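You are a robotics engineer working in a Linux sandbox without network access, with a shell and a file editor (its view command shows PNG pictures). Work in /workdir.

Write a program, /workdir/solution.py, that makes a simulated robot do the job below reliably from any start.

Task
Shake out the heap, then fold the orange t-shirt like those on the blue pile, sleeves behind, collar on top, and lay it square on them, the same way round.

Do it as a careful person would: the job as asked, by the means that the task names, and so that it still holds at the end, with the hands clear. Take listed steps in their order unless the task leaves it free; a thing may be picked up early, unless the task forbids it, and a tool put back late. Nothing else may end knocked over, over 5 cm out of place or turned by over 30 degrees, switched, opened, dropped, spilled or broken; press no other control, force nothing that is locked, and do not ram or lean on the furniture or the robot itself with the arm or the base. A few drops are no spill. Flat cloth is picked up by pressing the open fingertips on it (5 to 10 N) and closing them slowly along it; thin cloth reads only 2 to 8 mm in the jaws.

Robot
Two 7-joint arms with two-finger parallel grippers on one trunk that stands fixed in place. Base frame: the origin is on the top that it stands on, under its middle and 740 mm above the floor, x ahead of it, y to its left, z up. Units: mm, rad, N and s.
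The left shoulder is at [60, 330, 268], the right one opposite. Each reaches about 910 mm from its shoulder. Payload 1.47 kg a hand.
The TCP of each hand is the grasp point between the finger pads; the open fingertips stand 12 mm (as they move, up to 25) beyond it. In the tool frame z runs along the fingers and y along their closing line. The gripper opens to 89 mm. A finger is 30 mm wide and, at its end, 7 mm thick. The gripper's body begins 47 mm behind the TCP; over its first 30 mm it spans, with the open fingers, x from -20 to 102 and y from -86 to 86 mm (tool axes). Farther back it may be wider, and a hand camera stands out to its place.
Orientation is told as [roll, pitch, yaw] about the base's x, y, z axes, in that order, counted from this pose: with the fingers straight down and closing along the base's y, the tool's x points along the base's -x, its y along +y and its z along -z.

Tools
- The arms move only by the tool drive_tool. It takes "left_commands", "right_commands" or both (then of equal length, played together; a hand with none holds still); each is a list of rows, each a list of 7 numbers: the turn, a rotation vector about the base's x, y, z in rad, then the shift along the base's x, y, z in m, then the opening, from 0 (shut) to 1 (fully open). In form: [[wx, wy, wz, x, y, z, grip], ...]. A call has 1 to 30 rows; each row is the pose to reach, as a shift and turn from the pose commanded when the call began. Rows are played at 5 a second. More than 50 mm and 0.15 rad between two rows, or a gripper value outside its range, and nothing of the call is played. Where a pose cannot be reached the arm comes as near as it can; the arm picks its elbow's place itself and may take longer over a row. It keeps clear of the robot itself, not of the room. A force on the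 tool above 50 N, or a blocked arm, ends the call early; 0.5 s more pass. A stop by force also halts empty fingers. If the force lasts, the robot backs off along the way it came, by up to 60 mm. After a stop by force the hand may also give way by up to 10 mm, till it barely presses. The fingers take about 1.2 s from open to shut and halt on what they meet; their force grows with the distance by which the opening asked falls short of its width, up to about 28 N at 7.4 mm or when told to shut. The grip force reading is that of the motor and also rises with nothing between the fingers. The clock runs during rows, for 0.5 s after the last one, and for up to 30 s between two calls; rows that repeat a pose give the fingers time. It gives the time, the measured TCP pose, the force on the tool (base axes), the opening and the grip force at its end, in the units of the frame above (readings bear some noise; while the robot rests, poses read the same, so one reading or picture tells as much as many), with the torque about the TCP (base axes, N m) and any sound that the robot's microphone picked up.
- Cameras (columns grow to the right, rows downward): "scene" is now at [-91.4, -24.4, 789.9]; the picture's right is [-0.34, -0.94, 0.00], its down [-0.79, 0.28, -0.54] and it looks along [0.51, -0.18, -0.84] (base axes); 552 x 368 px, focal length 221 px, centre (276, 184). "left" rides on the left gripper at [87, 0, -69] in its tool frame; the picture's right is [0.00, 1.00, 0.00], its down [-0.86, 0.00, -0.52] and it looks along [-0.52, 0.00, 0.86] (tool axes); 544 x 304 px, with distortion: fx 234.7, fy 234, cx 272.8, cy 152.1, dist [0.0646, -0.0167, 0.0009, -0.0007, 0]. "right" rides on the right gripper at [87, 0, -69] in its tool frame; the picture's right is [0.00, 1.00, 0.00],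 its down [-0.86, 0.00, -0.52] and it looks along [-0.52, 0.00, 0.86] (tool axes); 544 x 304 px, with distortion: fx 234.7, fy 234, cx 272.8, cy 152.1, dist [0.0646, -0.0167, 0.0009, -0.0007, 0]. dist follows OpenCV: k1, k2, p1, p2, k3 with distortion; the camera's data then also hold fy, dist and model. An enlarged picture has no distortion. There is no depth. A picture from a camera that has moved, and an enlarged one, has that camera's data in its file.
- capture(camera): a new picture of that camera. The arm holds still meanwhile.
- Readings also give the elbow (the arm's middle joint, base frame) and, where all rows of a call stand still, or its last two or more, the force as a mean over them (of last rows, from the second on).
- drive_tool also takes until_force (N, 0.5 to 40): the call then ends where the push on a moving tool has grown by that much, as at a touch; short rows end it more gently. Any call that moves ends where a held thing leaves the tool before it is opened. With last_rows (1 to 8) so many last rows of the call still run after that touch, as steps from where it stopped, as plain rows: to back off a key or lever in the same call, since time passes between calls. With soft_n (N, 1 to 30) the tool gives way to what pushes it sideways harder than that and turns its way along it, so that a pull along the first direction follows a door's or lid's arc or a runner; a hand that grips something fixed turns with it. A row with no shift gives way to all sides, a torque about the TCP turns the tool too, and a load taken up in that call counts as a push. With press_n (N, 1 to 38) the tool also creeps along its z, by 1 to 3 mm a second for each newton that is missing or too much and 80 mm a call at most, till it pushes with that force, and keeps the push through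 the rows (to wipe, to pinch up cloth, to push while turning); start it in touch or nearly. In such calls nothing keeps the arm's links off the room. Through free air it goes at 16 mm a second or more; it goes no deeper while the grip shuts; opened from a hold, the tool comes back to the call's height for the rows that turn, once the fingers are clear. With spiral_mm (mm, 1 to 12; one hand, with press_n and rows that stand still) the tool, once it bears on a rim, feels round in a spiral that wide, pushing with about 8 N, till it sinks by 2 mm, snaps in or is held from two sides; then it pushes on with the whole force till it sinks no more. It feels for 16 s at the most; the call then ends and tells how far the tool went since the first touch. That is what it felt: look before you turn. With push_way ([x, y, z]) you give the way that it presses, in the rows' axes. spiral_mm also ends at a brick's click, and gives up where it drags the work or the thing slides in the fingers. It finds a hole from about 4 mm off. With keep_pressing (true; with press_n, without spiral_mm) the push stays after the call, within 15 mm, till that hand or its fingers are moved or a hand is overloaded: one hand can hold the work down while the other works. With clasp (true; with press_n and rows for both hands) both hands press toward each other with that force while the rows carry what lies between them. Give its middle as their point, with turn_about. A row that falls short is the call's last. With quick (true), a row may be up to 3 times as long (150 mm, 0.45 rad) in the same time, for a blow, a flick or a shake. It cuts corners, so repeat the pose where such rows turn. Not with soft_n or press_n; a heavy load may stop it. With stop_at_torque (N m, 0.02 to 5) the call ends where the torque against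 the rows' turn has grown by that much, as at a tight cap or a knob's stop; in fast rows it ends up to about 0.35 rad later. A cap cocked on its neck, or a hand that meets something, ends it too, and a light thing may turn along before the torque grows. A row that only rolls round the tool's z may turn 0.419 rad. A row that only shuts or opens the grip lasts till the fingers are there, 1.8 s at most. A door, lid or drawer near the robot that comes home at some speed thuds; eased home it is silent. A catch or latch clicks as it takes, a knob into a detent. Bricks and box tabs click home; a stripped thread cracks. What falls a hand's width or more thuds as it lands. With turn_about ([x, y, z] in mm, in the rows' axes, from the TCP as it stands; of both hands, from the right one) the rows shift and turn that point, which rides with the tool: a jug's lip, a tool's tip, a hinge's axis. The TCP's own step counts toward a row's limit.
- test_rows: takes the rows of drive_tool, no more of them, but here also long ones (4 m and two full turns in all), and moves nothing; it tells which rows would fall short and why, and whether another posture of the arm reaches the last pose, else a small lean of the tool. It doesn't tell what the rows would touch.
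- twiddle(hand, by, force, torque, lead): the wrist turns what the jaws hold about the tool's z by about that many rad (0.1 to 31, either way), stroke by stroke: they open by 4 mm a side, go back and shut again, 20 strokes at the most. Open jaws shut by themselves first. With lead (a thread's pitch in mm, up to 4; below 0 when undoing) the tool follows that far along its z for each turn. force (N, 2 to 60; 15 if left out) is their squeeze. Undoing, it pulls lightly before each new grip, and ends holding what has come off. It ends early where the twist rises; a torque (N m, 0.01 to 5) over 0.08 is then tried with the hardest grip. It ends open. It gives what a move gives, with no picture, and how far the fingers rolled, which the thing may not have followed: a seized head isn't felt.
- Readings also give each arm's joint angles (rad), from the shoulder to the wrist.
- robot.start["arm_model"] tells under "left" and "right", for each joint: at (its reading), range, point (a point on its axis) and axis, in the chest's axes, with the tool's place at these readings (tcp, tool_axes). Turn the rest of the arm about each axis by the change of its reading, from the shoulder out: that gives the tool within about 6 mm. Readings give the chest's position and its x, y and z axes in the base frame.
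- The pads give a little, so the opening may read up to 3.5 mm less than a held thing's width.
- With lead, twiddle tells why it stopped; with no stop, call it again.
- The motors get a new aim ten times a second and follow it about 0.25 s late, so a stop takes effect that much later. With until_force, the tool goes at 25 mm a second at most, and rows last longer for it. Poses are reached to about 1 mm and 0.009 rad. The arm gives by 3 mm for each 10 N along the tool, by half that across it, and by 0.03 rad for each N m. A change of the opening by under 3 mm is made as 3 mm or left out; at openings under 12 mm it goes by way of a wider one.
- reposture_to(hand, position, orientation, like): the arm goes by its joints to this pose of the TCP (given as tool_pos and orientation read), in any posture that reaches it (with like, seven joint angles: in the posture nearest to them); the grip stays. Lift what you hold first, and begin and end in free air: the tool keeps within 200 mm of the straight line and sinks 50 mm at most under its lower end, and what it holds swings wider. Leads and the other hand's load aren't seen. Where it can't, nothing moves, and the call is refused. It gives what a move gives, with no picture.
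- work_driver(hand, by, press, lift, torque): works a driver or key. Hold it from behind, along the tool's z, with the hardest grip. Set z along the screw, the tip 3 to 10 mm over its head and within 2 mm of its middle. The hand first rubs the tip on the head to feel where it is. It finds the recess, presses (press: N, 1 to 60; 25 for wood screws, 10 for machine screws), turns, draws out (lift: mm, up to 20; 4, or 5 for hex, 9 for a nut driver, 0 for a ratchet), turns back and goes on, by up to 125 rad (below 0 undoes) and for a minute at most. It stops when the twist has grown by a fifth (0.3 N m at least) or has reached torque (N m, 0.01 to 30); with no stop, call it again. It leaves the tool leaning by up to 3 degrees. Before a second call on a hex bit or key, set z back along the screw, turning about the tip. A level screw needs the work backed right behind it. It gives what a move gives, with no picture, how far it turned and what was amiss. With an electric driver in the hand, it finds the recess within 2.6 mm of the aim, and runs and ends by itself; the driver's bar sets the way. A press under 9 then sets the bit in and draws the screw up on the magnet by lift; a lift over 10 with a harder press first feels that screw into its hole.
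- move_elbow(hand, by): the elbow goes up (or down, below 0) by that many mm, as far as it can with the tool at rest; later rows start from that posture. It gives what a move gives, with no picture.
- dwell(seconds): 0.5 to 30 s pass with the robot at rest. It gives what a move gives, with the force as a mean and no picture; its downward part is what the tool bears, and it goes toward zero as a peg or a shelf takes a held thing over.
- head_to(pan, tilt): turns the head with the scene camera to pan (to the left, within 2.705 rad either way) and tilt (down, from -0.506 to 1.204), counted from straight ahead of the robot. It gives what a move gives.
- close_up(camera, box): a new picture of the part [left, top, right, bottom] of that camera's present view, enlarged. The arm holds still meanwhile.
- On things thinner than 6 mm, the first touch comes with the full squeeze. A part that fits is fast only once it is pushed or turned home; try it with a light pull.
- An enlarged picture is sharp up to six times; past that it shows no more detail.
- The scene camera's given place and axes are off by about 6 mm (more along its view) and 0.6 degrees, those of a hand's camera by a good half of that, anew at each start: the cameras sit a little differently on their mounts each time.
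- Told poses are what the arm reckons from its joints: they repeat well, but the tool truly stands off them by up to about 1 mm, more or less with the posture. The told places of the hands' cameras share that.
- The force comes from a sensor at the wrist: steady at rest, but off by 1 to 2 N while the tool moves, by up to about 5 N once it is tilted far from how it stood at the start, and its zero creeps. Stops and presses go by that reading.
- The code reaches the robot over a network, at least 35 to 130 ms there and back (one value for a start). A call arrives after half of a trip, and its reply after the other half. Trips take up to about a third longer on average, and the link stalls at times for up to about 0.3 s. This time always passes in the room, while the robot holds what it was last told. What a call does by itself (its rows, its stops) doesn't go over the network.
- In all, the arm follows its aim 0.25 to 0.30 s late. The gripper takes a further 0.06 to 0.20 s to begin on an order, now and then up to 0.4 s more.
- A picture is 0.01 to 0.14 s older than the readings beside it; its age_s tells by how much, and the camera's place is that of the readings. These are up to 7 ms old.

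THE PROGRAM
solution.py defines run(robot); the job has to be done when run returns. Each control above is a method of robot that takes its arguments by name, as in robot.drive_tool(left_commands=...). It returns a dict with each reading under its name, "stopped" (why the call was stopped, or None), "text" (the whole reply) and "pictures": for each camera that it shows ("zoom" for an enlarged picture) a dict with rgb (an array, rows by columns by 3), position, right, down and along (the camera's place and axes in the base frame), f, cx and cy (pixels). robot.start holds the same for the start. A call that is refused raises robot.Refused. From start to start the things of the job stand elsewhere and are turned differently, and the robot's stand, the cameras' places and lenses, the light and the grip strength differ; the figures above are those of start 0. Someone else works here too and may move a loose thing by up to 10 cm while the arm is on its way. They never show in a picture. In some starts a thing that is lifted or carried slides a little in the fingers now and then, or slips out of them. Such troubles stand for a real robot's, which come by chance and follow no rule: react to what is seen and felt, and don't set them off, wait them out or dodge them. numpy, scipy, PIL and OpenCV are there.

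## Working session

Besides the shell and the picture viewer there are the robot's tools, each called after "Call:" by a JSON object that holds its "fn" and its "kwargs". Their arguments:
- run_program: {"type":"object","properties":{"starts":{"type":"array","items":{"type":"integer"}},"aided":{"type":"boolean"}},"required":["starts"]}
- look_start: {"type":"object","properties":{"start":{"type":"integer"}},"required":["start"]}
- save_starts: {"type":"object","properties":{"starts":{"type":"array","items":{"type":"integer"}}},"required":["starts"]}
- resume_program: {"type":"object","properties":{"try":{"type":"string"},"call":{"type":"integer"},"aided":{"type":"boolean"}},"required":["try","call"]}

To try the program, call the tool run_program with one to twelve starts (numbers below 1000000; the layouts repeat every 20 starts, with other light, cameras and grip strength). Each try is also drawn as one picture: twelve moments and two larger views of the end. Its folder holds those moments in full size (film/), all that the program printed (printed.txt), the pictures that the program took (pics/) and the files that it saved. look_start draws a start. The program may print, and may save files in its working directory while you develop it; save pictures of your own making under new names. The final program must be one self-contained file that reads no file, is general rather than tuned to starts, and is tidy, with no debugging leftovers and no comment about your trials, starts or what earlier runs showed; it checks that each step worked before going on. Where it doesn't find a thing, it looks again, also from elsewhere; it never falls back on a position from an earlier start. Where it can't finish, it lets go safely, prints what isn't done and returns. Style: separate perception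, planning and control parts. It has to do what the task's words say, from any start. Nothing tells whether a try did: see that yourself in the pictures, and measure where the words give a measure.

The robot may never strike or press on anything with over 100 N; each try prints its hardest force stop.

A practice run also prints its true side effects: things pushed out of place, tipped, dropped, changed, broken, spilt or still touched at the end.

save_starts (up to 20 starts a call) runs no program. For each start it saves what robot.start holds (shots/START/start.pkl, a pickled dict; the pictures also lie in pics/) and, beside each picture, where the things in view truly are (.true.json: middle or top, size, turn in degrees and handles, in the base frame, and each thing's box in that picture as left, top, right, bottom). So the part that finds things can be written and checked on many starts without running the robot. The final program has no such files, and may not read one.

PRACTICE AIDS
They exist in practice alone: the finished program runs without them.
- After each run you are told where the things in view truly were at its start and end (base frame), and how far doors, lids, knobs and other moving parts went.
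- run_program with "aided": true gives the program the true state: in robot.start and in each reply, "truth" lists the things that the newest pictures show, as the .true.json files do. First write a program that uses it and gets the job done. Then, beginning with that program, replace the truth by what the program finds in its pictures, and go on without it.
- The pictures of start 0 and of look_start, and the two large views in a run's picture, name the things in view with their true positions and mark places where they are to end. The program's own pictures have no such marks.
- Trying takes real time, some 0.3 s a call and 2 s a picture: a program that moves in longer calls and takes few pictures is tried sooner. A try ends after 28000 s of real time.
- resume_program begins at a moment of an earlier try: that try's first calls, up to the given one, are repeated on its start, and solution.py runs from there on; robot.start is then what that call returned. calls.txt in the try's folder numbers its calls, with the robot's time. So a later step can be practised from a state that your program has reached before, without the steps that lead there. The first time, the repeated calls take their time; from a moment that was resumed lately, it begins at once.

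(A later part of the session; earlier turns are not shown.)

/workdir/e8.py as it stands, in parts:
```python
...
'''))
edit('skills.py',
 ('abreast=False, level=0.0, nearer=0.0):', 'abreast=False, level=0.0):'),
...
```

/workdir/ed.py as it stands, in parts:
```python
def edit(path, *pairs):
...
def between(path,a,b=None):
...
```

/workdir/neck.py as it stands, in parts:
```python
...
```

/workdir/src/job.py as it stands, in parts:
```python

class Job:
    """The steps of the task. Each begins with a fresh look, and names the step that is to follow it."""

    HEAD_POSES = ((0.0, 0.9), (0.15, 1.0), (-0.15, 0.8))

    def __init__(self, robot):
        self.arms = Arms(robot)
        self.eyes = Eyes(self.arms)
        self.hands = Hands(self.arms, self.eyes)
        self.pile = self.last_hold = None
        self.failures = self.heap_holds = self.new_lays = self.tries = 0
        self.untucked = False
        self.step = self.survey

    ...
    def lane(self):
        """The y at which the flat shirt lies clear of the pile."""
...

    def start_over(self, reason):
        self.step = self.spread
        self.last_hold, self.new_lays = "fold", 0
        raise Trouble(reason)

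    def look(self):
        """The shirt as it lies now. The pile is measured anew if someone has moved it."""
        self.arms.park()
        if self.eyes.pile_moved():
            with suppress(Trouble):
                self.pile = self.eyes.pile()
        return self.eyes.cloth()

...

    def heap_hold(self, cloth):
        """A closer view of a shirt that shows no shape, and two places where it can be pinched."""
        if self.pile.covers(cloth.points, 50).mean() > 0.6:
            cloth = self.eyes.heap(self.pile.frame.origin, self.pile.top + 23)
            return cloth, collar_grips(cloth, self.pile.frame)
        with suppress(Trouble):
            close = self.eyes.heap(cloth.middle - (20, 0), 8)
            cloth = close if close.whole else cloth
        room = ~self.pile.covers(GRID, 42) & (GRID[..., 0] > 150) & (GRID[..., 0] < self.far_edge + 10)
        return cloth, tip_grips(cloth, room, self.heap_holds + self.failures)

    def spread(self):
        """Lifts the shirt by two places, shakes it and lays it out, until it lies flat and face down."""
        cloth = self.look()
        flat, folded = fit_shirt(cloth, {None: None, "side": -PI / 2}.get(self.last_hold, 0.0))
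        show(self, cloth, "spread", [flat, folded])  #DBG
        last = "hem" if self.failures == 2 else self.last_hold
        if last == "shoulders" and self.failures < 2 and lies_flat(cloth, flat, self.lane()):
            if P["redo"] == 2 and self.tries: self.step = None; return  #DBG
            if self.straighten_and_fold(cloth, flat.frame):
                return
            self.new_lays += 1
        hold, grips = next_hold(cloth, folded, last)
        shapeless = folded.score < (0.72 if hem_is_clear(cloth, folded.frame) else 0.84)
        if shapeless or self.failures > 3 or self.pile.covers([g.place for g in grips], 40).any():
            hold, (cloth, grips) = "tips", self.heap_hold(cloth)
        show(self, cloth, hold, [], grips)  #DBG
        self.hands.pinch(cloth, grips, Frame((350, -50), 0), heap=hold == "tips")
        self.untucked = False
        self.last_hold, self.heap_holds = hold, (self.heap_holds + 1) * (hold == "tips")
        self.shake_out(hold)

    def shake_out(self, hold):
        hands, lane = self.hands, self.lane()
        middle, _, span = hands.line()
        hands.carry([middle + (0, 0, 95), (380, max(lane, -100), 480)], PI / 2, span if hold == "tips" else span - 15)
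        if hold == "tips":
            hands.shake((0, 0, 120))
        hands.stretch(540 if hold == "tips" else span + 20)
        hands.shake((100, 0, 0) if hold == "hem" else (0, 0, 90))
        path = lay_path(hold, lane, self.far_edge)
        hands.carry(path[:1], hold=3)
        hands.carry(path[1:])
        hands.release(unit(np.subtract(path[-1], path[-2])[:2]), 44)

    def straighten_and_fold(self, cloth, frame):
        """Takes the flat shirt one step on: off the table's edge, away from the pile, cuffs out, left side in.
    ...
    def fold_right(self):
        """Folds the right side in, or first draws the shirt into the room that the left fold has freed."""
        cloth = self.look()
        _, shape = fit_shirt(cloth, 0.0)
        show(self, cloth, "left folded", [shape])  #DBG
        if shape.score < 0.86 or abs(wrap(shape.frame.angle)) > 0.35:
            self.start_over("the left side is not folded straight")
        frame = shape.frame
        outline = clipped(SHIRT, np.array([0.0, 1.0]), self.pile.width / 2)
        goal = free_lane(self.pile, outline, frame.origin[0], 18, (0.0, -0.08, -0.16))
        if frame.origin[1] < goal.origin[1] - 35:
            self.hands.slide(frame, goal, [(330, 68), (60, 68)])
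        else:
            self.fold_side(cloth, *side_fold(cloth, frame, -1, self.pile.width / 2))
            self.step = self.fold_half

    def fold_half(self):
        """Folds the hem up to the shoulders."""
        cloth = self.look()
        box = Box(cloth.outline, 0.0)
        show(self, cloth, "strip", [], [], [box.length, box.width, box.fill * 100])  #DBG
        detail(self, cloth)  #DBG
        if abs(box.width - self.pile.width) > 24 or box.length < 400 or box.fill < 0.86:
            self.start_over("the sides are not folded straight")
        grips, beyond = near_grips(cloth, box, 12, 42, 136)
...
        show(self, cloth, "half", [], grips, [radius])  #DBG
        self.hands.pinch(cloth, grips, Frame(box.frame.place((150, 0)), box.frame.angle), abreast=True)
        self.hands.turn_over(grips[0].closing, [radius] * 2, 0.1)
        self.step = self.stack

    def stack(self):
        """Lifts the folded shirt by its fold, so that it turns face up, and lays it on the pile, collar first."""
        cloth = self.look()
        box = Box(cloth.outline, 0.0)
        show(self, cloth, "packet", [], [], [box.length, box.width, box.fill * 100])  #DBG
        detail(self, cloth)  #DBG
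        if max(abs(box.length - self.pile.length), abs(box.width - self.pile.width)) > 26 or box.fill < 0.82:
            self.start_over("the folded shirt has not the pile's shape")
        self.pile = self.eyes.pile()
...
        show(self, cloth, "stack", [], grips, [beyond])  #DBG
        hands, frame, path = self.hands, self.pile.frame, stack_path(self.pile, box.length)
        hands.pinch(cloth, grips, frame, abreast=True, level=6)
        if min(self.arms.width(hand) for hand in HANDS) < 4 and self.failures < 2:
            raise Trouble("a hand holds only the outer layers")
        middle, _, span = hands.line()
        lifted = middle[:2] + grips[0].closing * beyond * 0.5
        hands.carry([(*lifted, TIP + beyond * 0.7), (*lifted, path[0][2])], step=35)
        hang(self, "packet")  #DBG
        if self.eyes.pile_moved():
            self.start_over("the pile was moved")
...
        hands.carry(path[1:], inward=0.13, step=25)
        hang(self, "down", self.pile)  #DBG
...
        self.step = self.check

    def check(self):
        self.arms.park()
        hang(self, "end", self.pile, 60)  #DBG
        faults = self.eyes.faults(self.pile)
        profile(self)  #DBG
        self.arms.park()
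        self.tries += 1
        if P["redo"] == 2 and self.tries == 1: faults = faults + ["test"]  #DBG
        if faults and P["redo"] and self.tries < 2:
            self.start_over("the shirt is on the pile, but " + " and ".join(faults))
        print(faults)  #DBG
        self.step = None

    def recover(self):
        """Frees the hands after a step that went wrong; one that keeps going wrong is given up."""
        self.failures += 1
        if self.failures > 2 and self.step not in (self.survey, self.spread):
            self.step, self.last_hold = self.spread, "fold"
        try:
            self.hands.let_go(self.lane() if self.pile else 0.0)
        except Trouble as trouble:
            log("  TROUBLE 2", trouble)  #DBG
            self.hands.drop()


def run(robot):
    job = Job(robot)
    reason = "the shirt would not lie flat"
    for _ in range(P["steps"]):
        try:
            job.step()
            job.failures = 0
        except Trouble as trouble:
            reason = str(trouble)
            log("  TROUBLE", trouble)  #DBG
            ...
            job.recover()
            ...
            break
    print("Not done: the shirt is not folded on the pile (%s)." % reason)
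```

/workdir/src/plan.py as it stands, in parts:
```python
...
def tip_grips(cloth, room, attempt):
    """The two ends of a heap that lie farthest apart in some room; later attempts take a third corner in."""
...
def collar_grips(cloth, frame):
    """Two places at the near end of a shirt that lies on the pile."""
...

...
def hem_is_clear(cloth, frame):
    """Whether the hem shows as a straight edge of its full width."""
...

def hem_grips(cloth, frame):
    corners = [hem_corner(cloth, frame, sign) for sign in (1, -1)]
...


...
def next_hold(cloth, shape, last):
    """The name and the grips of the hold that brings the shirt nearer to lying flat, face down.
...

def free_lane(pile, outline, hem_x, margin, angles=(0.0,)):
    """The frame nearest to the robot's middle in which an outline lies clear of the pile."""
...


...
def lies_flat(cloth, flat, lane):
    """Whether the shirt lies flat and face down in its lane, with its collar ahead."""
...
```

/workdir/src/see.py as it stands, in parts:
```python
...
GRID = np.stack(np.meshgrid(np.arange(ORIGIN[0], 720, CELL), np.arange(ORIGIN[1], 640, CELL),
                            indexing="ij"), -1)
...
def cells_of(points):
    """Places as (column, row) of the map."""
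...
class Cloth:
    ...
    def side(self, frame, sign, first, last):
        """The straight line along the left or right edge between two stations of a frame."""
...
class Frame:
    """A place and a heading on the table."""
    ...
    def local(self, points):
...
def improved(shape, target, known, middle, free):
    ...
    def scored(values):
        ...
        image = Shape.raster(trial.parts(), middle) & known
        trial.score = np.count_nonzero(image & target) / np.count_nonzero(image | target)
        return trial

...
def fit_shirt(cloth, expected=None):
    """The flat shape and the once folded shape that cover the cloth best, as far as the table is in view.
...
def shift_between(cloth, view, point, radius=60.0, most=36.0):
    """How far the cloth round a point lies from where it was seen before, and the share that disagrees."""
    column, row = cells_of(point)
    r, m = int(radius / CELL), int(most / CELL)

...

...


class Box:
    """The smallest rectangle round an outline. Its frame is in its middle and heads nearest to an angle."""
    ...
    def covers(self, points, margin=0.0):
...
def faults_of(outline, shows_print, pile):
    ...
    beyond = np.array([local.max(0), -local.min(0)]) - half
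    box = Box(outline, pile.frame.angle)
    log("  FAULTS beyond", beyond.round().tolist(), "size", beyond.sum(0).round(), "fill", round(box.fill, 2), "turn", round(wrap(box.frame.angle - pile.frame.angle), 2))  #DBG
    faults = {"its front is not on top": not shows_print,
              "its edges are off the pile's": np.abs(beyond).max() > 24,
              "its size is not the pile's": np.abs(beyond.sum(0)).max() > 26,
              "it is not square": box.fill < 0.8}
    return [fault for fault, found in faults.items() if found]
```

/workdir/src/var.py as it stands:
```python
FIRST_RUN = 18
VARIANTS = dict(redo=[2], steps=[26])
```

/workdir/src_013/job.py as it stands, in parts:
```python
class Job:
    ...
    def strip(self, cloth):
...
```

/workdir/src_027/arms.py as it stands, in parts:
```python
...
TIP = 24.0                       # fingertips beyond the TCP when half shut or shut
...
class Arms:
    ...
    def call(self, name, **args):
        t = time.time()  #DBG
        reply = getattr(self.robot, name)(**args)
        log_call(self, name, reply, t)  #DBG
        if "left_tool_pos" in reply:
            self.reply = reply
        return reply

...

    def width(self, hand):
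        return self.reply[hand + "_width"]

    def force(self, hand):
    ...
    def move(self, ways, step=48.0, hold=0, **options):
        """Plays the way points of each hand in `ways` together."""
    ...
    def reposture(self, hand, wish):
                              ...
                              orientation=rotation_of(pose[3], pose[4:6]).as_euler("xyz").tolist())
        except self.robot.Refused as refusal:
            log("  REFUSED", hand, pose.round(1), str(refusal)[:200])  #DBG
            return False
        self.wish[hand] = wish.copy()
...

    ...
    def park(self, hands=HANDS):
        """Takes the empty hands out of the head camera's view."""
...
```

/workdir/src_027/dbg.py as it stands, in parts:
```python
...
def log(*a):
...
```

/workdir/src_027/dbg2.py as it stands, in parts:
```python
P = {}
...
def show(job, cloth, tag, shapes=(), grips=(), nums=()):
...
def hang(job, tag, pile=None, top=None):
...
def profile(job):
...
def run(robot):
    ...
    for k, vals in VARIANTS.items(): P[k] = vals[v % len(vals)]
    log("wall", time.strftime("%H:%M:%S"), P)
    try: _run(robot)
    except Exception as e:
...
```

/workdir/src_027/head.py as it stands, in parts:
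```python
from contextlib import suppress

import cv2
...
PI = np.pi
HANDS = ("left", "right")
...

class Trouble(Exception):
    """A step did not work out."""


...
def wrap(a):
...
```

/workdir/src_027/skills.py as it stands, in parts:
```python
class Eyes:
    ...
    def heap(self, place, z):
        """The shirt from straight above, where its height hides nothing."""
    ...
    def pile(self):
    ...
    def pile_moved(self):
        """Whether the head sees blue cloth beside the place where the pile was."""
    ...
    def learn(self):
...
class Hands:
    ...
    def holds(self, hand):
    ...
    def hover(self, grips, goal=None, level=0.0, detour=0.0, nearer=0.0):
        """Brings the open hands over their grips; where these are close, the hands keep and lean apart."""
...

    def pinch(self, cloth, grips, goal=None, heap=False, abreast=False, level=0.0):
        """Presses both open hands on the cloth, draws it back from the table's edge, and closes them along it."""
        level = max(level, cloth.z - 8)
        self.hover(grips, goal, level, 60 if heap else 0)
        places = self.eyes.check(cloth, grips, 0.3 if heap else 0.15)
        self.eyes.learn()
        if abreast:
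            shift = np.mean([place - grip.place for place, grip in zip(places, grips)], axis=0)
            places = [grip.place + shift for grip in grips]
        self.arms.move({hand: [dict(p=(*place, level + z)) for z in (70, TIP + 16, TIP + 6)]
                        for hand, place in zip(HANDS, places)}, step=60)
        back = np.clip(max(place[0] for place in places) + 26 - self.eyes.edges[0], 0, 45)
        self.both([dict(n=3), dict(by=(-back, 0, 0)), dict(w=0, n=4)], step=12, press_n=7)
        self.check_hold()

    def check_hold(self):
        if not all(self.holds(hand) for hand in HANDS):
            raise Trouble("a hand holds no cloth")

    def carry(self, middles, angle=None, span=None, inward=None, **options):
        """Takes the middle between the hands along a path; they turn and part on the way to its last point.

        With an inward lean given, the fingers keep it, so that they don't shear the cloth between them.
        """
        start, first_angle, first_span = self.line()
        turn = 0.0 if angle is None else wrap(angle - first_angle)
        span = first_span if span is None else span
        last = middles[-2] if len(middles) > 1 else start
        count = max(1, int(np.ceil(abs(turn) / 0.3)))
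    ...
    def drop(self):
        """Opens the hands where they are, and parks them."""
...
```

```bash
cd /workdir; cat > neck2.py <<'EOF'
import sys,re,ast,glob,numpy as np,cv2
R=[]
for d in sys.argv[1:]:
    txt=open(d+'/log.txt').read()
    if 'INPILE' not in txt: continue
    row=[]
    for tag in('strip','packet'):
        f=sorted(glob.glob(d+f'/d*_{tag}.png')); f=[x for x in f if 'h_' not in x][0]
        im=cv2.flip(cv2.imread(f),-1).astype(float)
        red=np.log((im[...,2]+4)/(im[...,1]+4)); mask=(red>np.median(red[100:250,50:300][red[100:250,50:300]<0.4])+0.17).astype(np.uint8)
        mask[:,:45]=0; mask=cv2.morphologyEx(mask,cv2.MORPH_OPEN,np.ones((3,3)))
        n,lab,st,_=cv2.connectedComponentsWithStats(mask); mask=lab==1+np.argmax(st[1:,4])
        r,c=np.nonzero(mask); P=np.c_[40+2*(r+20),-500+2*(c+20)].astype(float)
        neck=np.array(ast.literal_eval(re.search(r'TRUTH '+tag+r' \[\[.*?\]\] neck (\[.*?\])',txt)[1]))[:2]
        x1=neck[0]; L=430 if tag=='strip' else 205
        xs=np.array([45,90,140,185]) if tag=='packet' else np.array([45,130,215,300,385])
        e=np.array([[P[np.abs(P[:,0]-(x1-s))<4,1].max(),P[np.abs(P[:,0]-(x1-s))<4,1].min()] for s in xs])
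        k=np.polyfit(x1-xs,e.mean(1),1)
        row.append(f"{tag} neck {neck[1]-np.polyval(k,x1):4.0f} w {(e[:,0]-e[:,1]).astype(int)} bend {np.round(e.mean(1)-np.polyval(k,x1-xs)).astype(int)}")
        row_v=neck[1]-np.polyval(k,x1)
        R.append(row_v)
    inp=re.search(r'INPILE.*?neck \[(.*?)\]',txt)[1]
    print(d[-8:],' | '.join(row),'| end',inp.split(',')[1])
R=np.array(R).reshape(-1,2); print(R.mean(0),R.std(0))
EOF
python3 neck2.py runs/027_* runs/028_* runs/026_*; python3 neck.py runs/028_* 2>&1 | cut -c1-40
```

```text
start720 strip neck    5 w [182 180 180 174 166] bend [-1  1  0  0 -1] | packet neck    7 w [182 184 182 182] bend [-1  0  1 -1] | end  1
start721 strip neck    2 w [170 170 170 168 164] bend [-1  1 -1  0  0] | packet neck    2 w [172 172 168 172] bend [ 0  0  1 -1] | end  4
start722 strip neck    9 w [188 184 180 174 166] bend [0 1 0 0 0] | packet neck   11 w [190 190 184 184] bend [ 0  0  1 -1] | end  12
start724 strip neck   -1 w [170 168 166 162 158] bend [0 0 1 0 0] | packet neck    1 w [170 170 166 168] bend [0 0 0 0] | end  0
start725 strip neck   -3 w [170 172 174 172 168] bend [-2  2  0  0 -1] | packet neck   -4 w [172 176 174 176] bend [-1  1  0 -1] | end  2
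start727 strip neck   -5 w [182 180 178 174 168] bend [-1  1  0 -1  0] | packet neck   -5 w [184 184 180 176] bend [0 0 0 0] | end  -5
start729 strip neck    9 w [174 176 170 164 156] bend [-1  2  0 -1  0] | packet neck    7 w [176 182 176 174] bend [-2  1  3 -2] | end  27
start732 strip neck    4 w [176 176 174 172 164] bend [1 0 0 0 1] | packet neck    3 w [178 178 176 172] bend [0 0 0 0] | end  9
start733 strip neck    1 w [172 172 168 168 162] bend [0 0 0 0 0] | packet neck    0 w [172 172 170 170] bend [-1  1  0  0] | end  -5
start736 strip neck    4 w [178 174 176 174 170] bend [-1  0  0  0 -1] | packet neck    4 w [180 178 176 176] bend [0 0 0 0] | end  1
start738 strip neck   -2 w [174 176 178 174 170] bend [-1  1  0 -1  0] | packet neck   -2 w [176 178 178 178] bend [-1  1  1 -1] | end  -3
start739 strip neck    7 w [180 174 174 166 160] bend [ 0  1 -1 -1  1] | packet neck    6 w [180 178 174 174] bend [0 0 0 0] | end  8
start740 strip neck    7 w [178 170 168 162 156] bend [-2  1  1  1 -1] | packet neck    8 w [176 176 172 172] bend [ 0  0  1 -1] | end  8
start743 strip neck    0 w [176 172 172 170 162] bend [ 0  1 -1 -1  1] | packet neck    0 w [176 178 172 174] bend [-1  1  2 -2] | end  3
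start746 strip neck    3 w [172 170 172 168 154] bend [-2  1  2  0 -1] | packet neck    5 w [170 176 172 176] bend [0 0 1 0] | end  24
start752 strip neck   -1 w [170 172 178 176 172] bend [ 0 -1  1  1 -1] | packet neck   -2 w [172 172 174 174] bend [-1  1  1 -1] | end  10
start755 strip neck    5 w [178 176 176 168 154] bend [-1  0  1  1 -1] | packet neck    6 w [178 180 176 176] bend [0 0 0 0] | end  8
start757 strip neck    3 w [182 176 172 166 158] bend [-1  0  1  0  0] | packet neck    5 w [182 180 176 174] bend [ 0  0  1 -1] | end  -1
start603 strip neck   -1 w [174 172 172 168 158] bend [ 0  1 -1 -1  1] | packet neck    0 w [176 178 174 174] bend [0 0 0 0] | end  3
start636 strip neck    5 w [158 162 162 166 164] bend [-1  1  1  0 -1] | packet neck    8 w [160 162 164 166] bend [ 0  0  1 -1] | end  8
start657 strip neck    2 w [176 172 174 170 164] bend [ 0  0  0 -1  1] | packet neck    4 w [176 178 176 176] bend [0 0 0 0] | end  -20
start678 strip neck   -3 w [160 162 166 166 162] bend [ 0  0  0  1 -1] | packet neck   -1 w [164 166 166 164] bend [0 0 0 0] | end  -2
start699 strip neck   -8 w [174 172 172 170 166] bend [-1  0  0  1 -1] | packet neck   -5 w [174 174 172 174] bend [0 0 1 0] | end  -7
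start711 strip neck   -3 w [188 182 178 174 166] bend [-1  1  0 -1  0] | packet neck   -4 w [188 190 182 174] bend [-1  1  1 -1] | end  27
[1.65906863 2.24688914] [4.39154959 4.43427572]
start740 packet:19 down:-4 box [[128, -7
start743 packet:-0 down:3 box [[120, -82
start746 packet:20 down:17 box [[115, 80
start752 packet:7 down:13 box [[112, 77]
start755 packet:13 down:13 box [[112, 84
start757 packet:7 down:-14 box [[124, -8
```

```bash
cd /workdir; cat > stick.py <<'EOF'
import sys,re,glob,numpy as np,cv2
out=[];ims=[]
for d in sorted(glob.glob('runs/02[0-8]_*')):
    fs=sorted(glob.glob(d+'/d*_result.png'))
    if not fs: continue
    im0=cv2.imread(fs[0]); im=cv2.medianBlur(im0,3).astype(float)
    red=np.log((im[...,2]+4)/(im[...,1]+4)); base=np.median(red[(red>0.05)&(red<0.36)&(im[...,1]>60)])
    mask=cv2.morphologyEx((red>base+0.17).astype(np.uint8),cv2.MORPH_CLOSE,np.ones((3,3))); mask=cv2.morphologyEx(mask,cv2.MORPH_OPEN,np.ones((3,3)))
    c=max(cv2.findContours(mask,cv2.RETR_EXTERNAL,cv2.CHAIN_APPROX_NONE)[0],key=cv2.contourArea)[:,0].astype(float)
    P=np.c_[160-c[:,1],200-c[:,0]]
    res=[]
    for sg in(1,-1):
        ss=np.arange(P[:,0].min()+35,P[:,0].max()-15,6)
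        b=np.array([(sg*P[np.abs(P[:,0]-s)<3,1]).max() for s in ss])
        sl=np.median([(b[i]-b[j])/(ss[i]-ss[j]) for i in range(len(b)) for j in range(i)]); r=b-sl*ss
        res+= [r.max()-np.median(r), b.max()-np.median(b), b.max()-np.percentile(b,15)]
    t=open(d+'/log.txt').read(); f=re.search(r'FAULTS (.*)',t)
    out.append((max(res[1],res[4]),d[5:],np.round(res).astype(int),f[1] if f else '',im0))
out.sort(key=lambda o:-o[0])
for o in out[:21]: print(o[1],o[2],o[3])
print(len(out),[ (o[1][-3:],int(o[0])) for o in out if o[1][:3] in('027','028')])
t=[]
for o in out[:21]:
    im=cv2.resize(o[4][10:310,50:350],(280,280)); cv2.putText(im,f"{o[1]} {o[0]:.0f}",(2,14),0,0.5,(0,255,255),1); t.append(im)
cv2.imwrite('s.png',np.vstack([np.hstack(t[k:k+7]) for k in range(0,21,7)]))
EOF
python3 stick.py
```

```text
026_start711 [ 3 10 23  2 18 33] beyond [[11.0, 15.0], [15.0, 26.0]] size [26. 41.] fill 0.84 turn -0.16
021_start273 [ 4 17 28  2  9 11] beyond [[10.0, 22.0], [-14.0, 6.0]] size [-4. 28.] fill 0.83 turn -0.0
025_start550 [12 15 16  2  4  6] beyond [[11.0, 9.0], [0.0, -1.0]] size [11.  8.] fill 0.84 turn 0.04
026_start603 [ 5 10 18  3 11 16] beyond [[8.0, 10.0], [1.0, 10.0]] size [ 9. 20.] fill 0.85 turn 0.02
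025_start480 [ 1  8 17  4 10 27] beyond [[3.0, 17.0], [16.0, 15.0]] size [18. 33.] fill 0.83 turn -0.1
021_start287 [ 1  4  8  5 10 17] beyond [[5.0, 8.0], [0.0, 8.0]] size [ 5. 16.] fill 0.86 turn -0.02
023_start385 [ 2 10 18  3  6 15] beyond [[2.0, 12.0], [4.0, 8.0]] size [ 6. 21.] fill 0.86 turn -0.01
027_start720 [ 4  1  4  4 10 15] beyond [[19.0, -3.0], [-13.0, 5.0]] size [6. 2.] fill 0.88 turn 0.06
026_start657 [ 2  3  4  2  9 19] beyond [[15.0, -6.0], [8.0, 10.0]] size [23.  4.] fill 0.88 turn 0.1
028_start746 [ 2  9 17  2  3  4] beyond [[5.0, 9.0], [3.0, -9.0]] size [8. 0.] fill 0.89 turn -0.03
021_start322 [ 3  8 13  6  8 31] beyond [[-2.0, 7.0], [-2.0, 22.0]] size [-4. 29.] fill 0.87 turn -0.04
027_start727 [1 3 6 2 8 9] beyond [[4.0, -4.0], [-9.0, 5.0]] size [-5.  1.] fill 0.88 turn -0.0
028_start740 [ 2  5  8  2  8 13] beyond [[14.0, 0.0], [-12.0, -1.0]] size [ 1. -0.] fill 0.88 turn 0.05
025_start595 [ 2  8 17  2  4  6] beyond [[7.0, 6.0], [2.0, 1.0]] size [9. 7.] fill 0.88 turn -0.07
026_start678 [ 3  4  8  4  8 14] beyond [[2.0, -1.0], [2.0, -2.0]] size [ 4. -3.] fill 0.87 turn 0.06
027_start732 [ 3  8 10  3  6  8] beyond [[12.0, -1.0], [-10.0, 1.0]] size [2. 1.] fill 0.88 turn -0.06
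025_start574 [ 2  6 11  2  7 13] beyond [[1.0, 2.0], [-1.0, -4.0]] size [-0. -2.] fill 0.87 turn -0.02
027_start729 [ 2  7 16  2  2  3] beyond [[11.0, 13.0], [-3.0, -9.0]] size [8. 4.] fill 0.89 turn -0.06
027_start738 [ 1  5 10  2  7 12] beyond [[9.0, 6.0], [-3.0, 2.0]] size [6. 7.] fill 0.87 turn 0.04
021_start252 [ 3  4  7  3  6 13] beyond [[14.0, -7.0], [-9.0, -0.0]] size [ 5. -7.] fill 0.87 turn 0.01
027_start722 [ 3  4 12  6  6  8] beyond [[11.0, 7.0], [4.0, 4.0]] size [14. 11.] fill 0.88 turn -0.06
39 [('720', 9), ('746', 9), ('727', 8), ('740', 8), ('732', 7), ('729', 7), ('738', 7), ('722', 6), ('733', 6), ('739', 6), ('721', 5), ('743', 5), ('755', 5), ('757', 5), ('725', 4), ('752', 4), ('736', 4), ('724', 3)]
```

View /workdir/s.png

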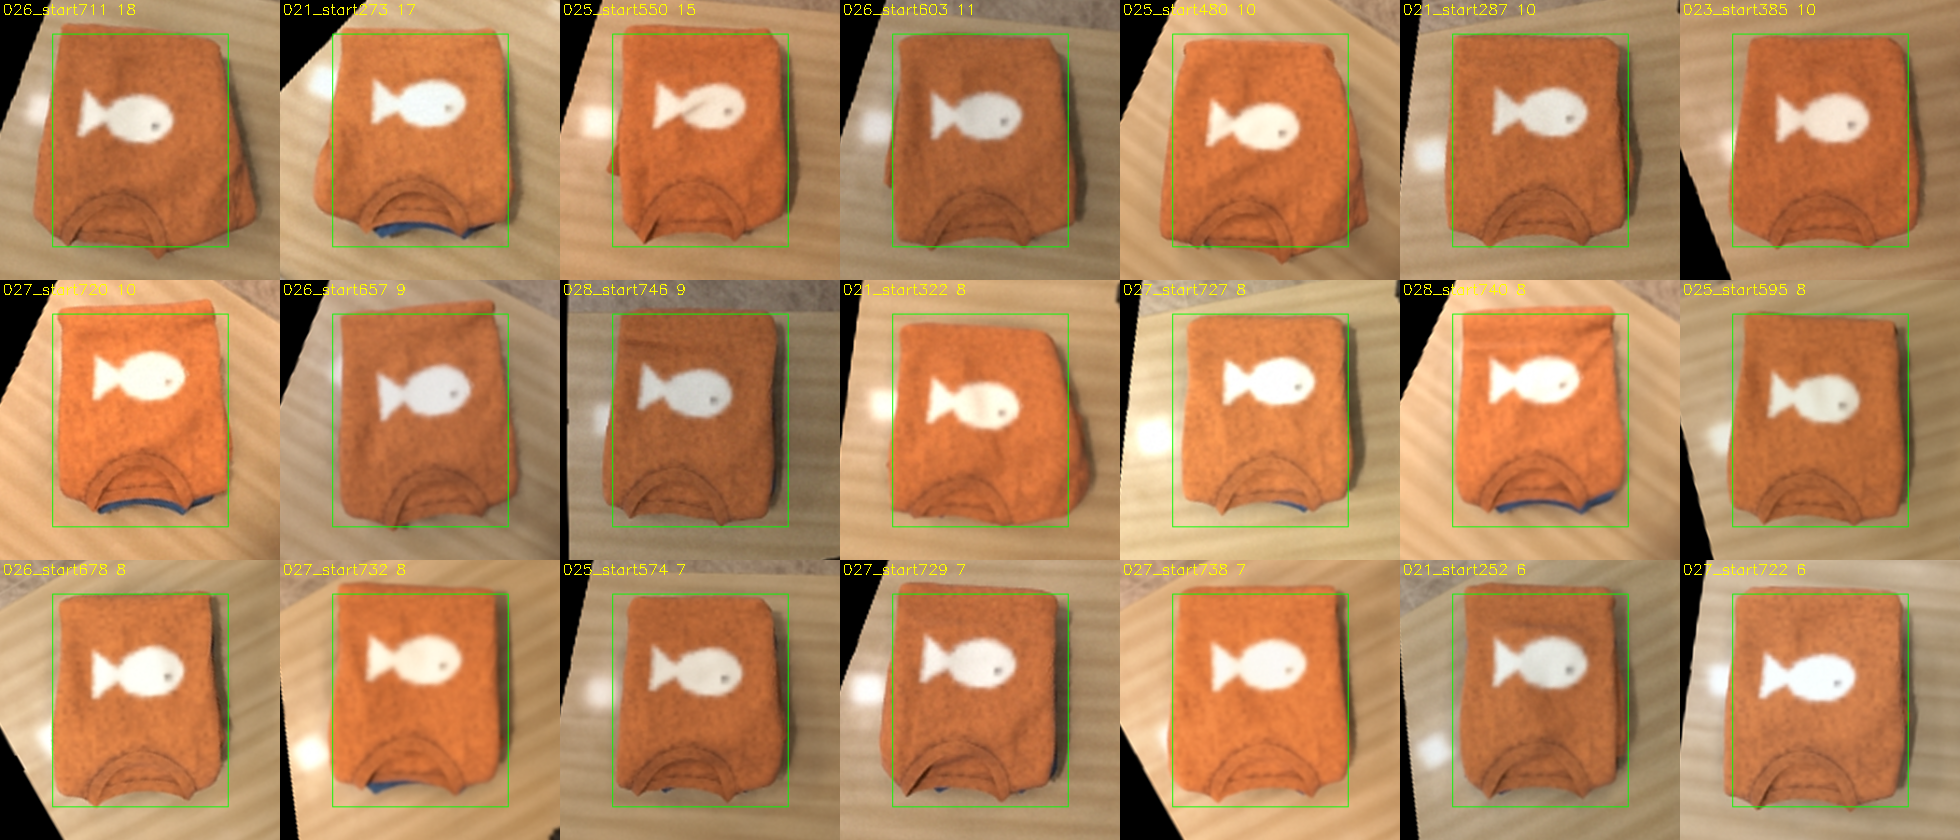

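```bash
cd /workdir; cp -r src src_028; cat > e10.py <<'EOF'
from ed import edit, between
edit('see.py',
 ('/ np.count_nonzero(image | target)', '/ max(1, np.count_nonzero(image | target))'),
 ('column, row = cells_of(point)', 'column, row = np.clip(cells_of(point), 0, np.array(GRID.shape[1::-1]) - 1)'),
 ('''    box = Box(outline, pile.frame.angle)
''', '''    box = Box(outline, pile.frame.angle)
    between_ends = local[(local[:, 0] > local[:, 0].min() + 35) & (local[:, 0] < local[:, 0].max() - 15), 1]
    sides = [side for side in (between_ends[between_ends > 0], -between_ends[between_ends < 0]) if len(side)]
    log("  BULGE", [round(side.max() - np.median(side)) for side in sides])  #DBG
'''),
 ('''"it is not square": box.fill < 0.8}''', '''"it is not square": box.fill < 0.82,
              "something sticks out": any(side.max() - np.median(side) > 16 for side in sides)}'''),
)
edit('plan.py',
 ('def free_lane(', '''def going_round(holds):
    """Whether the latest holds show that the shirt's shape is misread."""
    return holds[-3:] == holds[-1:] * 3 or (len(holds) > 9 and "tips" not in holds[-9:])


def free_lane('''))
edit('arms.py',
 ('''        reply = getattr(self.robot, name)(**args)
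''', '''        try:
            reply = getattr(self.robot, name)(**args)
        except self.robot.Refused as refusal:
            raise Trouble(str(refusal)) from refusal
'''),
 ('''        except self.robot.Refused as refusal:
            log("  REFUSED", hand, pose.round(1), str(refusal)[:200])  #DBG
''', '''        except Trouble:
            log("  REFUSED", hand, pose.round(1))  #DBG
'''),
 ('''    def width(self, hand):''', '''    def lean(self, hand):
        return self.wish[hand][4:6].copy()

    def width(self, hand):'''))
edit('skills.py',
 (between('skills.py', '    def pinch(', '    def check_hold'), '''    def pinch(self, cloth, grips, goal=None, heap=False, abreast=False, level=0.0):
        """Checks from above that the cloth lies where it was seen, and pinches it with both hands."""
        level = max(level, cloth.z - 8)
        self.hover(grips, goal, level, 60 if heap else 0)
        places = self.eyes.check(cloth, grips, 0.3 if heap else 0.15)
        self.eyes.learn()
        if abreast:
            shift = np.mean([place - grip.place for place, grip in zip(places, grips)], axis=0)
            places = [grip.place + shift for grip in grips]
        edge = self.eyes.edges[0]
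        self.close_at([(min(x, edge - 5 + 12 * abs(grip.closing[0])), y) for (x, y), grip in zip(places, grips)], level)
        if max(np.hypot(*self.arms.force(hand)[:2]) for hand in HANDS) > 15:
            raise Trouble("a finger has caught on something")
        self.check_hold()

    def close_at(self, places, level):
        """Presses the open fingertips on the cloth and closes them along it.

        At the table's far edge they first draw the cloth back, leaning so that the outer finger stays above the edge.
        """
        back = np.clip(max(x for x, _ in places) + 26 - self.eyes.edges[0], 0, 45)
        leans = {hand: self.arms.lean(hand) for hand in HANDS}
        self.arms.move({hand: [dict(p=(*place, level + z), lean=leans[hand] + (0.07 * (back > 0), 0))
                               for z in (70, TIP + 16, TIP + 6)] for hand, place in zip(HANDS, places)}, step=60)
        self.arms.move({hand: [dict(n=3), dict(by=(-back, 0, 0)), dict(lean=leans[hand]), dict(w=0, n=4)]
                        for hand in HANDS}, step=12, press_n=7)

'''))
edit('job.py',
 ('''        self.pile = self.last_hold = None
        self.failures = self.heap_holds = self.new_lays = self.tries = 0
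''', '''        self.pile = None
        self.holds = ["heap"]
        self.failures = self.new_lays = self.tries = 0
'''),
 (between('job.py', '    def start_over', '    def look'), '''    def start_over(self):
        self.step, self.new_lays = self.spread, 0
        self.holds.append("fold")

    def require(self, condition, reason):
        """Where the folding has gone wrong, the shirt is shaken out again."""
        if not condition:
            self.start_over()
            raise Trouble(reason)

'''),
 (between('job.py', '    def heap_hold', '    def shake_out'), '''    def heap_hold(self, cloth):
        """A closer view of a shirt that shows no shape, and two places where it can be pinched."""
        if lies_on(self.pile, cloth):
            cloth = self.eyes.heap(self.pile.frame.origin, self.pile.top + 23)
            return cloth, collar_grips(cloth, self.pile.frame)
        with suppress(Trouble):
            close = self.eyes.heap(cloth.middle - (20, 0), 8)
            cloth = close if close.whole else cloth
        room = ~self.pile.covers(GRID, 42) & (GRID[..., 0] > 150) & (GRID[..., 0] < self.far_edge + 10)
        return cloth, tip_grips(cloth, room, self.holds.count("tips") + self.failures)

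    def spread(self):
        """Lifts the shirt by two places, shakes it and lays it out, until it lies flat and face down."""
        cloth, last = self.look(), self.holds[-1]
        flat, folded = fit_shirt(cloth, {"heap": None, "side": -PI / 2}.get(last, 0.0))
        show(self, cloth, "spread", [flat, folded])  #DBG
        is_flat = last == "shoulders" and self.failures < 2 and lies_flat(cloth, flat, self.lane())
        if is_flat:
            if P["redo"] == 2 and self.tries: self.step = None; return  #DBG
            if self.straighten_and_fold(cloth, flat.frame):
                return
            self.new_lays += 1
        hold, grips = next_hold(cloth, folded, "hem" if self.failures == 2 else last)
        stuck = self.failures > 3 or (not is_flat and going_round(self.holds + [hold]))
        at_pile = lies_on(self.pile, cloth) or self.pile.covers([grip.place for grip in grips], 40).any()
        if stuck or at_pile or is_shapeless(cloth, folded):
            hold, (cloth, grips) = "tips", self.heap_hold(cloth)
        show(self, cloth, hold, [], grips)  #DBG
        self.hands.pinch(cloth, grips, Frame((350, -50), 0), heap=hold == "tips")
        self.holds.append(hold)
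        self.untucked = False
        self.shake_out(hold)

'''),
 ('''        if shape.score < 0.86 or abs(wrap(shape.frame.angle)) > 0.35:
            self.start_over("the left side is not folded straight")
''', '''        self.require(shape.score > 0.86 and abs(wrap(shape.frame.angle)) < 0.35, "the left side is not folded straight")
'''),
 ('''        if abs(box.width - self.pile.width) > 24 or box.length < 400 or box.fill < 0.86:
            self.start_over("the sides are not folded straight")
''', '''        self.require(abs(box.width - self.pile.width) < 24 and box.length > 400 and box.fill > 0.86,
                     "the sides are not folded straight")
'''),
 ('''        if max(abs(box.length - self.pile.length), abs(box.width - self.pile.width)) > 26 or box.fill < 0.82:
            self.start_over("the folded shirt has not the pile's shape")
''', '''        misfit = max(abs(box.length - self.pile.length), abs(box.width - self.pile.width))
        self.require(misfit < 26 and box.fill > 0.82, "the folded shirt has not the pile's shape")
'''),
 ('''        if self.eyes.pile_moved():
            self.start_over("the pile was moved")
''', '''        self.require(not self.eyes.pile_moved(), "the pile was moved")
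'''),
 (between('job.py', '    def check(self)', '    def recover'), '''    def check(self):
        """Looks at the shirt on the pile. One that is not neat is taken off again, twice at the most."""
        self.arms.park()
        hang(self, "end", self.pile, 60)  #DBG
        faults = self.eyes.faults(self.pile)
        profile(self)  #DBG
        self.arms.park()
        self.tries += 1
        if P["redo"] == 2 and self.tries == 1: faults = faults + ["test"]  #DBG
        reason = "the shirt is on the pile, but " + " and ".join(faults)
        self.require(not faults or self.tries > 2, reason)
        if faults:
            print("Not done: %s." % reason)
        self.step = None

'''),
 ('''            self.step, self.last_hold = self.spread, "fold"
''', '''            self.start_over()
'''),
 ('''        except Trouble as trouble:
            log("  TROUBLE 2", trouble)  #DBG
''', '''        except Trouble:
            log("  TROUBLE 2")  #DBG
'''),
 ('for _ in range(P["steps"]):', 'for _ in range(MOST_STEPS):'),
 ('''
class Job:''', '''
class Job:'''),
 ('''    print("Not done: the shirt is not folded on the pile (%s)." % reason)''', '''    job.hands.drop()
    print("Not done: the shirt is not folded on the pile (%s)." % reason)'''),
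)
edit('plan.py', ('def hem_grips(', '''def is_shapeless(cloth, shape):
    return shape.score < (0.72 if hem_is_clear(cloth, shape.frame) else 0.84)


def lies_on(pile, cloth):
    return pile.covers(cloth.points, 50).mean() > 0.6


def hem_grips('''))
edit('head.py', ('from contextlib import suppress\n', '''"""Shakes out an orange t-shirt, folds it like those on a blue pile, and lays it on them.

The shirt is lifted, shaken and laid out by ever better holds until it lies flat and face down. Then
both sides are folded in and the hem is folded up. Lifted by that fold, the shirt turns face up and is
laid on the pile. Lengths are in mm and angles in rad, in the robot's base frame.
"""
from contextlib import suppress
'''), ('\n\nclass Trouble', 'MOST_STEPS = 60\n\n\nclass Trouble'))
edit('dbg2.py', ('    log("wall", time.strftime("%H:%M:%S"), P)\n', '    globals()["MOST_STEPS"] = P["steps"]\n    log("wall", time.strftime("%H:%M:%S"), P)\n'))
EOF
python3 e10.py; cat > final.py <<'EOF'
import re
parts=[open(f'/workdir/src/{p}.py').read() for p in 'head see plan arms skills job'.split()]
parts=["\n".join(l for l in p.split("\n") if not l.rstrip().endswith('#DBG')).strip("\n") for p in parts]
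open('/workdir/solution.py','w').write("\n\n\n".join(parts)+"\n")
EOF
printf 'FIRST_RUN = 18\nVARIANTS = dict(redo=[1], steps=[30])\n' > src/var.py; sh b.sh;  python3 mock.py 0 401 180 61 | tail -3; python3 mock.py 0 405 191 90 f | tail -3; python3 final.py; python3 -m pyflakes solution.py; python3 -m pycodestyle --max-line-length=120 solution.py 2>&1 | head; wc solution.py; awk 'length>120' solution.py; grep -n "DBG\|log(\|show(\|P\[" solution.py; for f in $(grep -oP "def \K\w+" solution.py | sort -u); do c=$(grep -cw $f solution.py); [ $c -lt 2 ] && echo unused $f; done
```

```text
lanes -220.0 -30.0 -0.16
mock ok 246.6000000000004
lanes -190.0 -10.0 -0.08
mock ok 305.6000000000005
python3.13: No module named pycodestyle
 1382  7875 64249 solution.py
141:        light = np.log(cv2.GaussianBlur(self.rgb.astype(np.float32), (0, 0), 0.7) + 4)
unused run
python3.13: No module named pyflakes
```

```bash
cd /workdir; cat > unused.py <<'EOF'
import ast,collections
src=open('/workdir/solution.py').read(); t=ast.parse(src)
loads=collections.Counter(); calls=collections.Counter()
for n in ast.walk(t):
    if isinstance(n,ast.Name) and isinstance(n.ctx,ast.Load): loads[n.id]+=1
    if isinstance(n,ast.Attribute) and isinstance(n.ctx,ast.Load): loads['.'+n.attr]+=1
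    if isinstance(n,ast.Call) and isinstance(n.func,ast.Attribute): calls[n.func.attr]+=1
for n in t.body:
    if isinstance(n,(ast.FunctionDef,ast.ClassDef)) and not loads[n.name]: print('unused',n.name)
    if isinstance(n,ast.Assign):
        for m in ast.walk(n):
            if isinstance(m,ast.Name) and isinstance(m.ctx,ast.Store) and not loads[m.id]: print('const',m.id)
    if isinstance(n,ast.ClassDef):
        for f in n.body:
            if isinstance(f,ast.FunctionDef) and not f.name.startswith('__') and not calls[f.name]: print('method never called',n.name,f.name)
for n in ast.walk(t):
    if isinstance(n,ast.Attribute) and isinstance(n.ctx,ast.Store) and not loads['.'+n.attr]: print('attr',n.attr)
    if isinstance(n,ast.FunctionDef):
        st={m.id for m in ast.walk(n) if isinstance(m,ast.Name) and isinstance(m.ctx,ast.Store)}|{a.arg for a in n.args.args}
        ld={m.id for m in ast.walk(n) if isinstance(m,ast.Name) and isinstance(m.ctx,ast.Load)}
        if st-ld-{'_','self'}: print('local',n.name,st-ld-{'_','self'})
import builtins
defined={m.id for m in ast.walk(t) if isinstance(m,ast.Name) and isinstance(m.ctx,ast.Store)}|{m.name for m in ast.walk(t) if isinstance(m,(ast.FunctionDef,ast.ClassDef,ast.ExceptHandler))}|{a.arg for a in ast.walk(t) if isinstance(a,ast.arg)}|set(dir(builtins))|{'np','cv2','suppress','least_squares','Rotation'}
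print('undefined',[k for k in loads if k[0]!='.' and k not in defined])
EOF
python3 unused.py; sed -n '/^class Job/,$p' solution.py
```

```text
const SHIRT_LENGTH
method never called Cloth length
method never called Job far_edge
method never called Job hem_x
method never called Job spread
method never called Job fold_right
method never called Job fold_half
unused run
undefined []
class Job:
    """The steps of the task. Each begins with a fresh look, and names the step that is to follow it."""

    HEAD_POSES = ((0.0, 0.9), (0.15, 1.0), (-0.15, 0.8))

    def __init__(self, robot):
        self.arms = Arms(robot)
        self.eyes = Eyes(self.arms)
        self.hands = Hands(self.arms, self.eyes)
        self.pile = None
        self.holds = ["heap"]
        self.failures = self.new_lays = self.tries = 0
        self.untucked = False
        self.step = self.survey

    @property
    def far_edge(self):
        return self.eyes.edges[0]

    @property
    def hem_x(self):
        """Where the hem of the flat shirt is to lie."""
        return self.far_edge - 422

    def lane(self):
        """The y at which the flat shirt lies clear of the pile."""
        return min(free_lane(self.pile, SHIRT, self.hem_x, 56).origin[1], -20.0)

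    def start_over(self):
        self.step, self.new_lays = self.spread, 0
        self.holds.append("fold")

    def require(self, condition, reason):
        """Where the folding has gone wrong, the shirt is shaken out again."""
        if not condition:
            self.start_over()
            raise Trouble(reason)

    def look(self):
        """The shirt as it lies now. The pile is measured anew if someone has moved it."""
        self.arms.park()
        if self.eyes.pile_moved():
            with suppress(Trouble):
                self.pile = self.eyes.pile()
        return self.eyes.cloth()

    def survey(self):
        self.eyes.survey(*self.HEAD_POSES[self.failures % len(self.HEAD_POSES)])
        self.pile = self.eyes.pile()
        self.step = self.spread

    def heap_hold(self, cloth):
        """A closer view of a shirt that shows no shape, and two places where it can be pinched."""
        if lies_on(self.pile, cloth):
            cloth = self.eyes.heap(self.pile.frame.origin, self.pile.top + 23)
            return cloth, collar_grips(cloth, self.pile.frame)
        with suppress(Trouble):
            close = self.eyes.heap(cloth.middle - (20, 0), 8)
            cloth = close if close.whole else cloth
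        room = ~self.pile.covers(GRID, 42) & (GRID[..., 0] > 150) & (GRID[..., 0] < self.far_edge + 10)
        return cloth, tip_grips(cloth, room, self.holds.count("tips") + self.failures)

    def spread(self):
        """Lifts the shirt by two places, shakes it and lays it out, until it lies flat and face down."""
        cloth, last = self.look(), self.holds[-1]
        flat, folded = fit_shirt(cloth, {"heap": None, "side": -PI / 2}.get(last, 0.0))
        is_flat = last == "shoulders" and self.failures < 2 and lies_flat(cloth, flat, self.lane())
        if is_flat:
            if self.straighten_and_fold(cloth, flat.frame):
                return
            self.new_lays += 1
        hold, grips = next_hold(cloth, folded, "hem" if self.failures == 2 else last)
        stuck = self.failures > 3 or (not is_flat and going_round(self.holds + [hold]))
        at_pile = lies_on(self.pile, cloth) or self.pile.covers([grip.place for grip in grips], 40).any()
        if stuck or at_pile or is_shapeless(cloth, folded):
            hold, (cloth, grips) = "tips", self.heap_hold(cloth)
        self.hands.pinch(cloth, grips, Frame((350, -50), 0), heap=hold == "tips")
        self.holds.append(hold)
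        self.untucked = False
        self.shake_out(hold)

    def shake_out(self, hold):
        hands, lane = self.hands, self.lane()
        middle, _, span = hands.line()
        hands.carry([middle + (0, 0, 95), (380, max(lane, -100), 480)], PI / 2, span if hold == "tips" else span - 15)
        if hold == "tips":
            hands.shake((0, 0, 120))
        hands.stretch(540 if hold == "tips" else span + 20)
        hands.shake((100, 0, 0) if hold == "hem" else (0, 0, 90))
        path = lay_path(hold, lane, self.far_edge)
        hands.carry(path[:1], hold=3)
        hands.carry(path[1:])
        hands.release(unit(np.subtract(path[-1], path[-2])[:2]), 44)

    def straighten_and_fold(self, cloth, frame):
        """Takes the flat shirt one step on: off the table's edge, away from the pile, cuffs out, left side in.

        False if it has to be laid out anew.
        """
        grips, way, radii = side_fold(cloth, frame, 1, self.pile.width / 2)
        overhang, aside = frame.origin[0] - self.hem_x, clearance_slide(self.pile, grips[0])
        tucked = short_sleeves(cloth, frame, self.eyes.edges[1], 205 if self.untucked else 232)
        if overhang > 20:
            self.hands.slide(frame, Frame(frame.place((-overhang, 0)), frame.angle), [(45, 120), (45, -120)])
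        elif not collar_is_out(cloth, frame, self.far_edge):
            return False
        elif aside:
            self.hands.slide(frame, Frame(frame.origin - (0, aside + 6), frame.angle), [(330, -110), (90, -110)])
        elif tucked and not self.untucked:
            self.hands.untuck(frame, tucked)
            self.untucked = True
        elif tucked and self.new_lays < 2:
            return False
        else:
            self.fold_side(cloth, grips, way, radii)
            self.step = self.fold_right
        return True

    def fold_side(self, cloth, grips, way, radii):
        self.hands.pinch(cloth, grips)
        self.hands.turn_over(way, radii, 0.3)

    def fold_right(self):
        """Folds the right side in, or first draws the shirt into the room that the left fold has freed."""
        cloth = self.look()
        _, shape = fit_shirt(cloth, 0.0)
        self.require(shape.score > 0.86 and abs(wrap(shape.frame.angle)) < 0.35, "the left side is not folded straight")
        frame = shape.frame
        outline = clipped(SHIRT, np.array([0.0, 1.0]), self.pile.width / 2)
        goal = free_lane(self.pile, outline, frame.origin[0], 18, (0.0, -0.08, -0.16))
        if frame.origin[1] < goal.origin[1] - 35:
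            self.hands.slide(frame, goal, [(330, 68), (60, 68)])
        else:
            self.fold_side(cloth, *side_fold(cloth, frame, -1, self.pile.width / 2))
            self.step = self.fold_half

    def fold_half(self):
        """Folds the hem up to the shoulders."""
        cloth = self.look()
        box = Box(cloth.outline, 0.0)
        self.require(abs(box.width - self.pile.width) < 24 and box.length > 400 and box.fill > 0.86,
                     "the sides are not folded straight")
        grips, beyond = near_grips(cloth, box, 12, 42, 136)
        radius = beyond - grips[0].drag() - self.pile.length - 5
        self.hands.pinch(cloth, grips, Frame(box.frame.place((150, 0)), box.frame.angle), abreast=True)
        self.hands.turn_over(grips[0].closing, [radius] * 2, 0.1)
        self.step = self.stack

    def stack(self):
        """Lifts the folded shirt by its fold, so that it turns face up, and lays it on the pile, collar first."""
        cloth = self.look()
        box = Box(cloth.outline, 0.0)
        misfit = max(abs(box.length - self.pile.length), abs(box.width - self.pile.width))
        self.require(misfit < 26 and box.fill > 0.82, "the folded shirt has not the pile's shape")
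        self.pile = self.eyes.pile()
        grips, beyond = near_grips(cloth, box, 10 + 4 * self.failures, 42, 156)
        hands, frame, path = self.hands, self.pile.frame, stack_path(self.pile, box.length)
        hands.pinch(cloth, grips, frame, abreast=True, level=6)
        if min(self.arms.width(hand) for hand in HANDS) < 4 and self.failures < 2:
            raise Trouble("a hand holds only the outer layers")
        middle, _, span = hands.line()
        lifted = middle[:2] + grips[0].closing * beyond * 0.5
        hands.carry([(*lifted, TIP + beyond * 0.7), (*lifted, path[0][2])], step=35)
        self.require(not self.eyes.pile_moved(), "the pile was moved")
        hands.carry(path[:1], frame.angle + PI / 2, span + 4, 0.13, step=30, hold=4)
        hands.carry(path[1:], inward=0.13, step=25)
        hands.release(frame.along, sweep=15)
        self.step = self.check

    def check(self):
        """Looks at the shirt on the pile. One that is not neat is taken off again, twice at the most."""
        self.arms.park()
        faults = self.eyes.faults(self.pile)
        self.arms.park()
        self.tries += 1
        reason = "the shirt is on the pile, but " + " and ".join(faults)
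        self.require(not faults or self.tries > 2, reason)
        if faults:
            print("Not done: %s." % reason)
        self.step = None

    def recover(self):
        """Frees the hands after a step that went wrong; one that keeps going wrong is given up."""
        self.failures += 1
        if self.failures > 2 and self.step not in (self.survey, self.spread):
            self.start_over()
        try:
            self.hands.let_go(self.lane() if self.pile else 0.0)
        except Trouble:
            self.hands.drop()


def run(robot):
    job = Job(robot)
    reason = "the shirt would not lie flat"
    for _ in range(MOST_STEPS):
        try:
            job.step()
            job.failures = 0
        except Trouble as trouble:
            reason = str(trouble)
            job.recover()
        if job.step is None:
            return
        if job.failures > 7:
            break
    job.hands.drop()
    print("Not done: the shirt is not folded on the pile (%s)." % reason)
```

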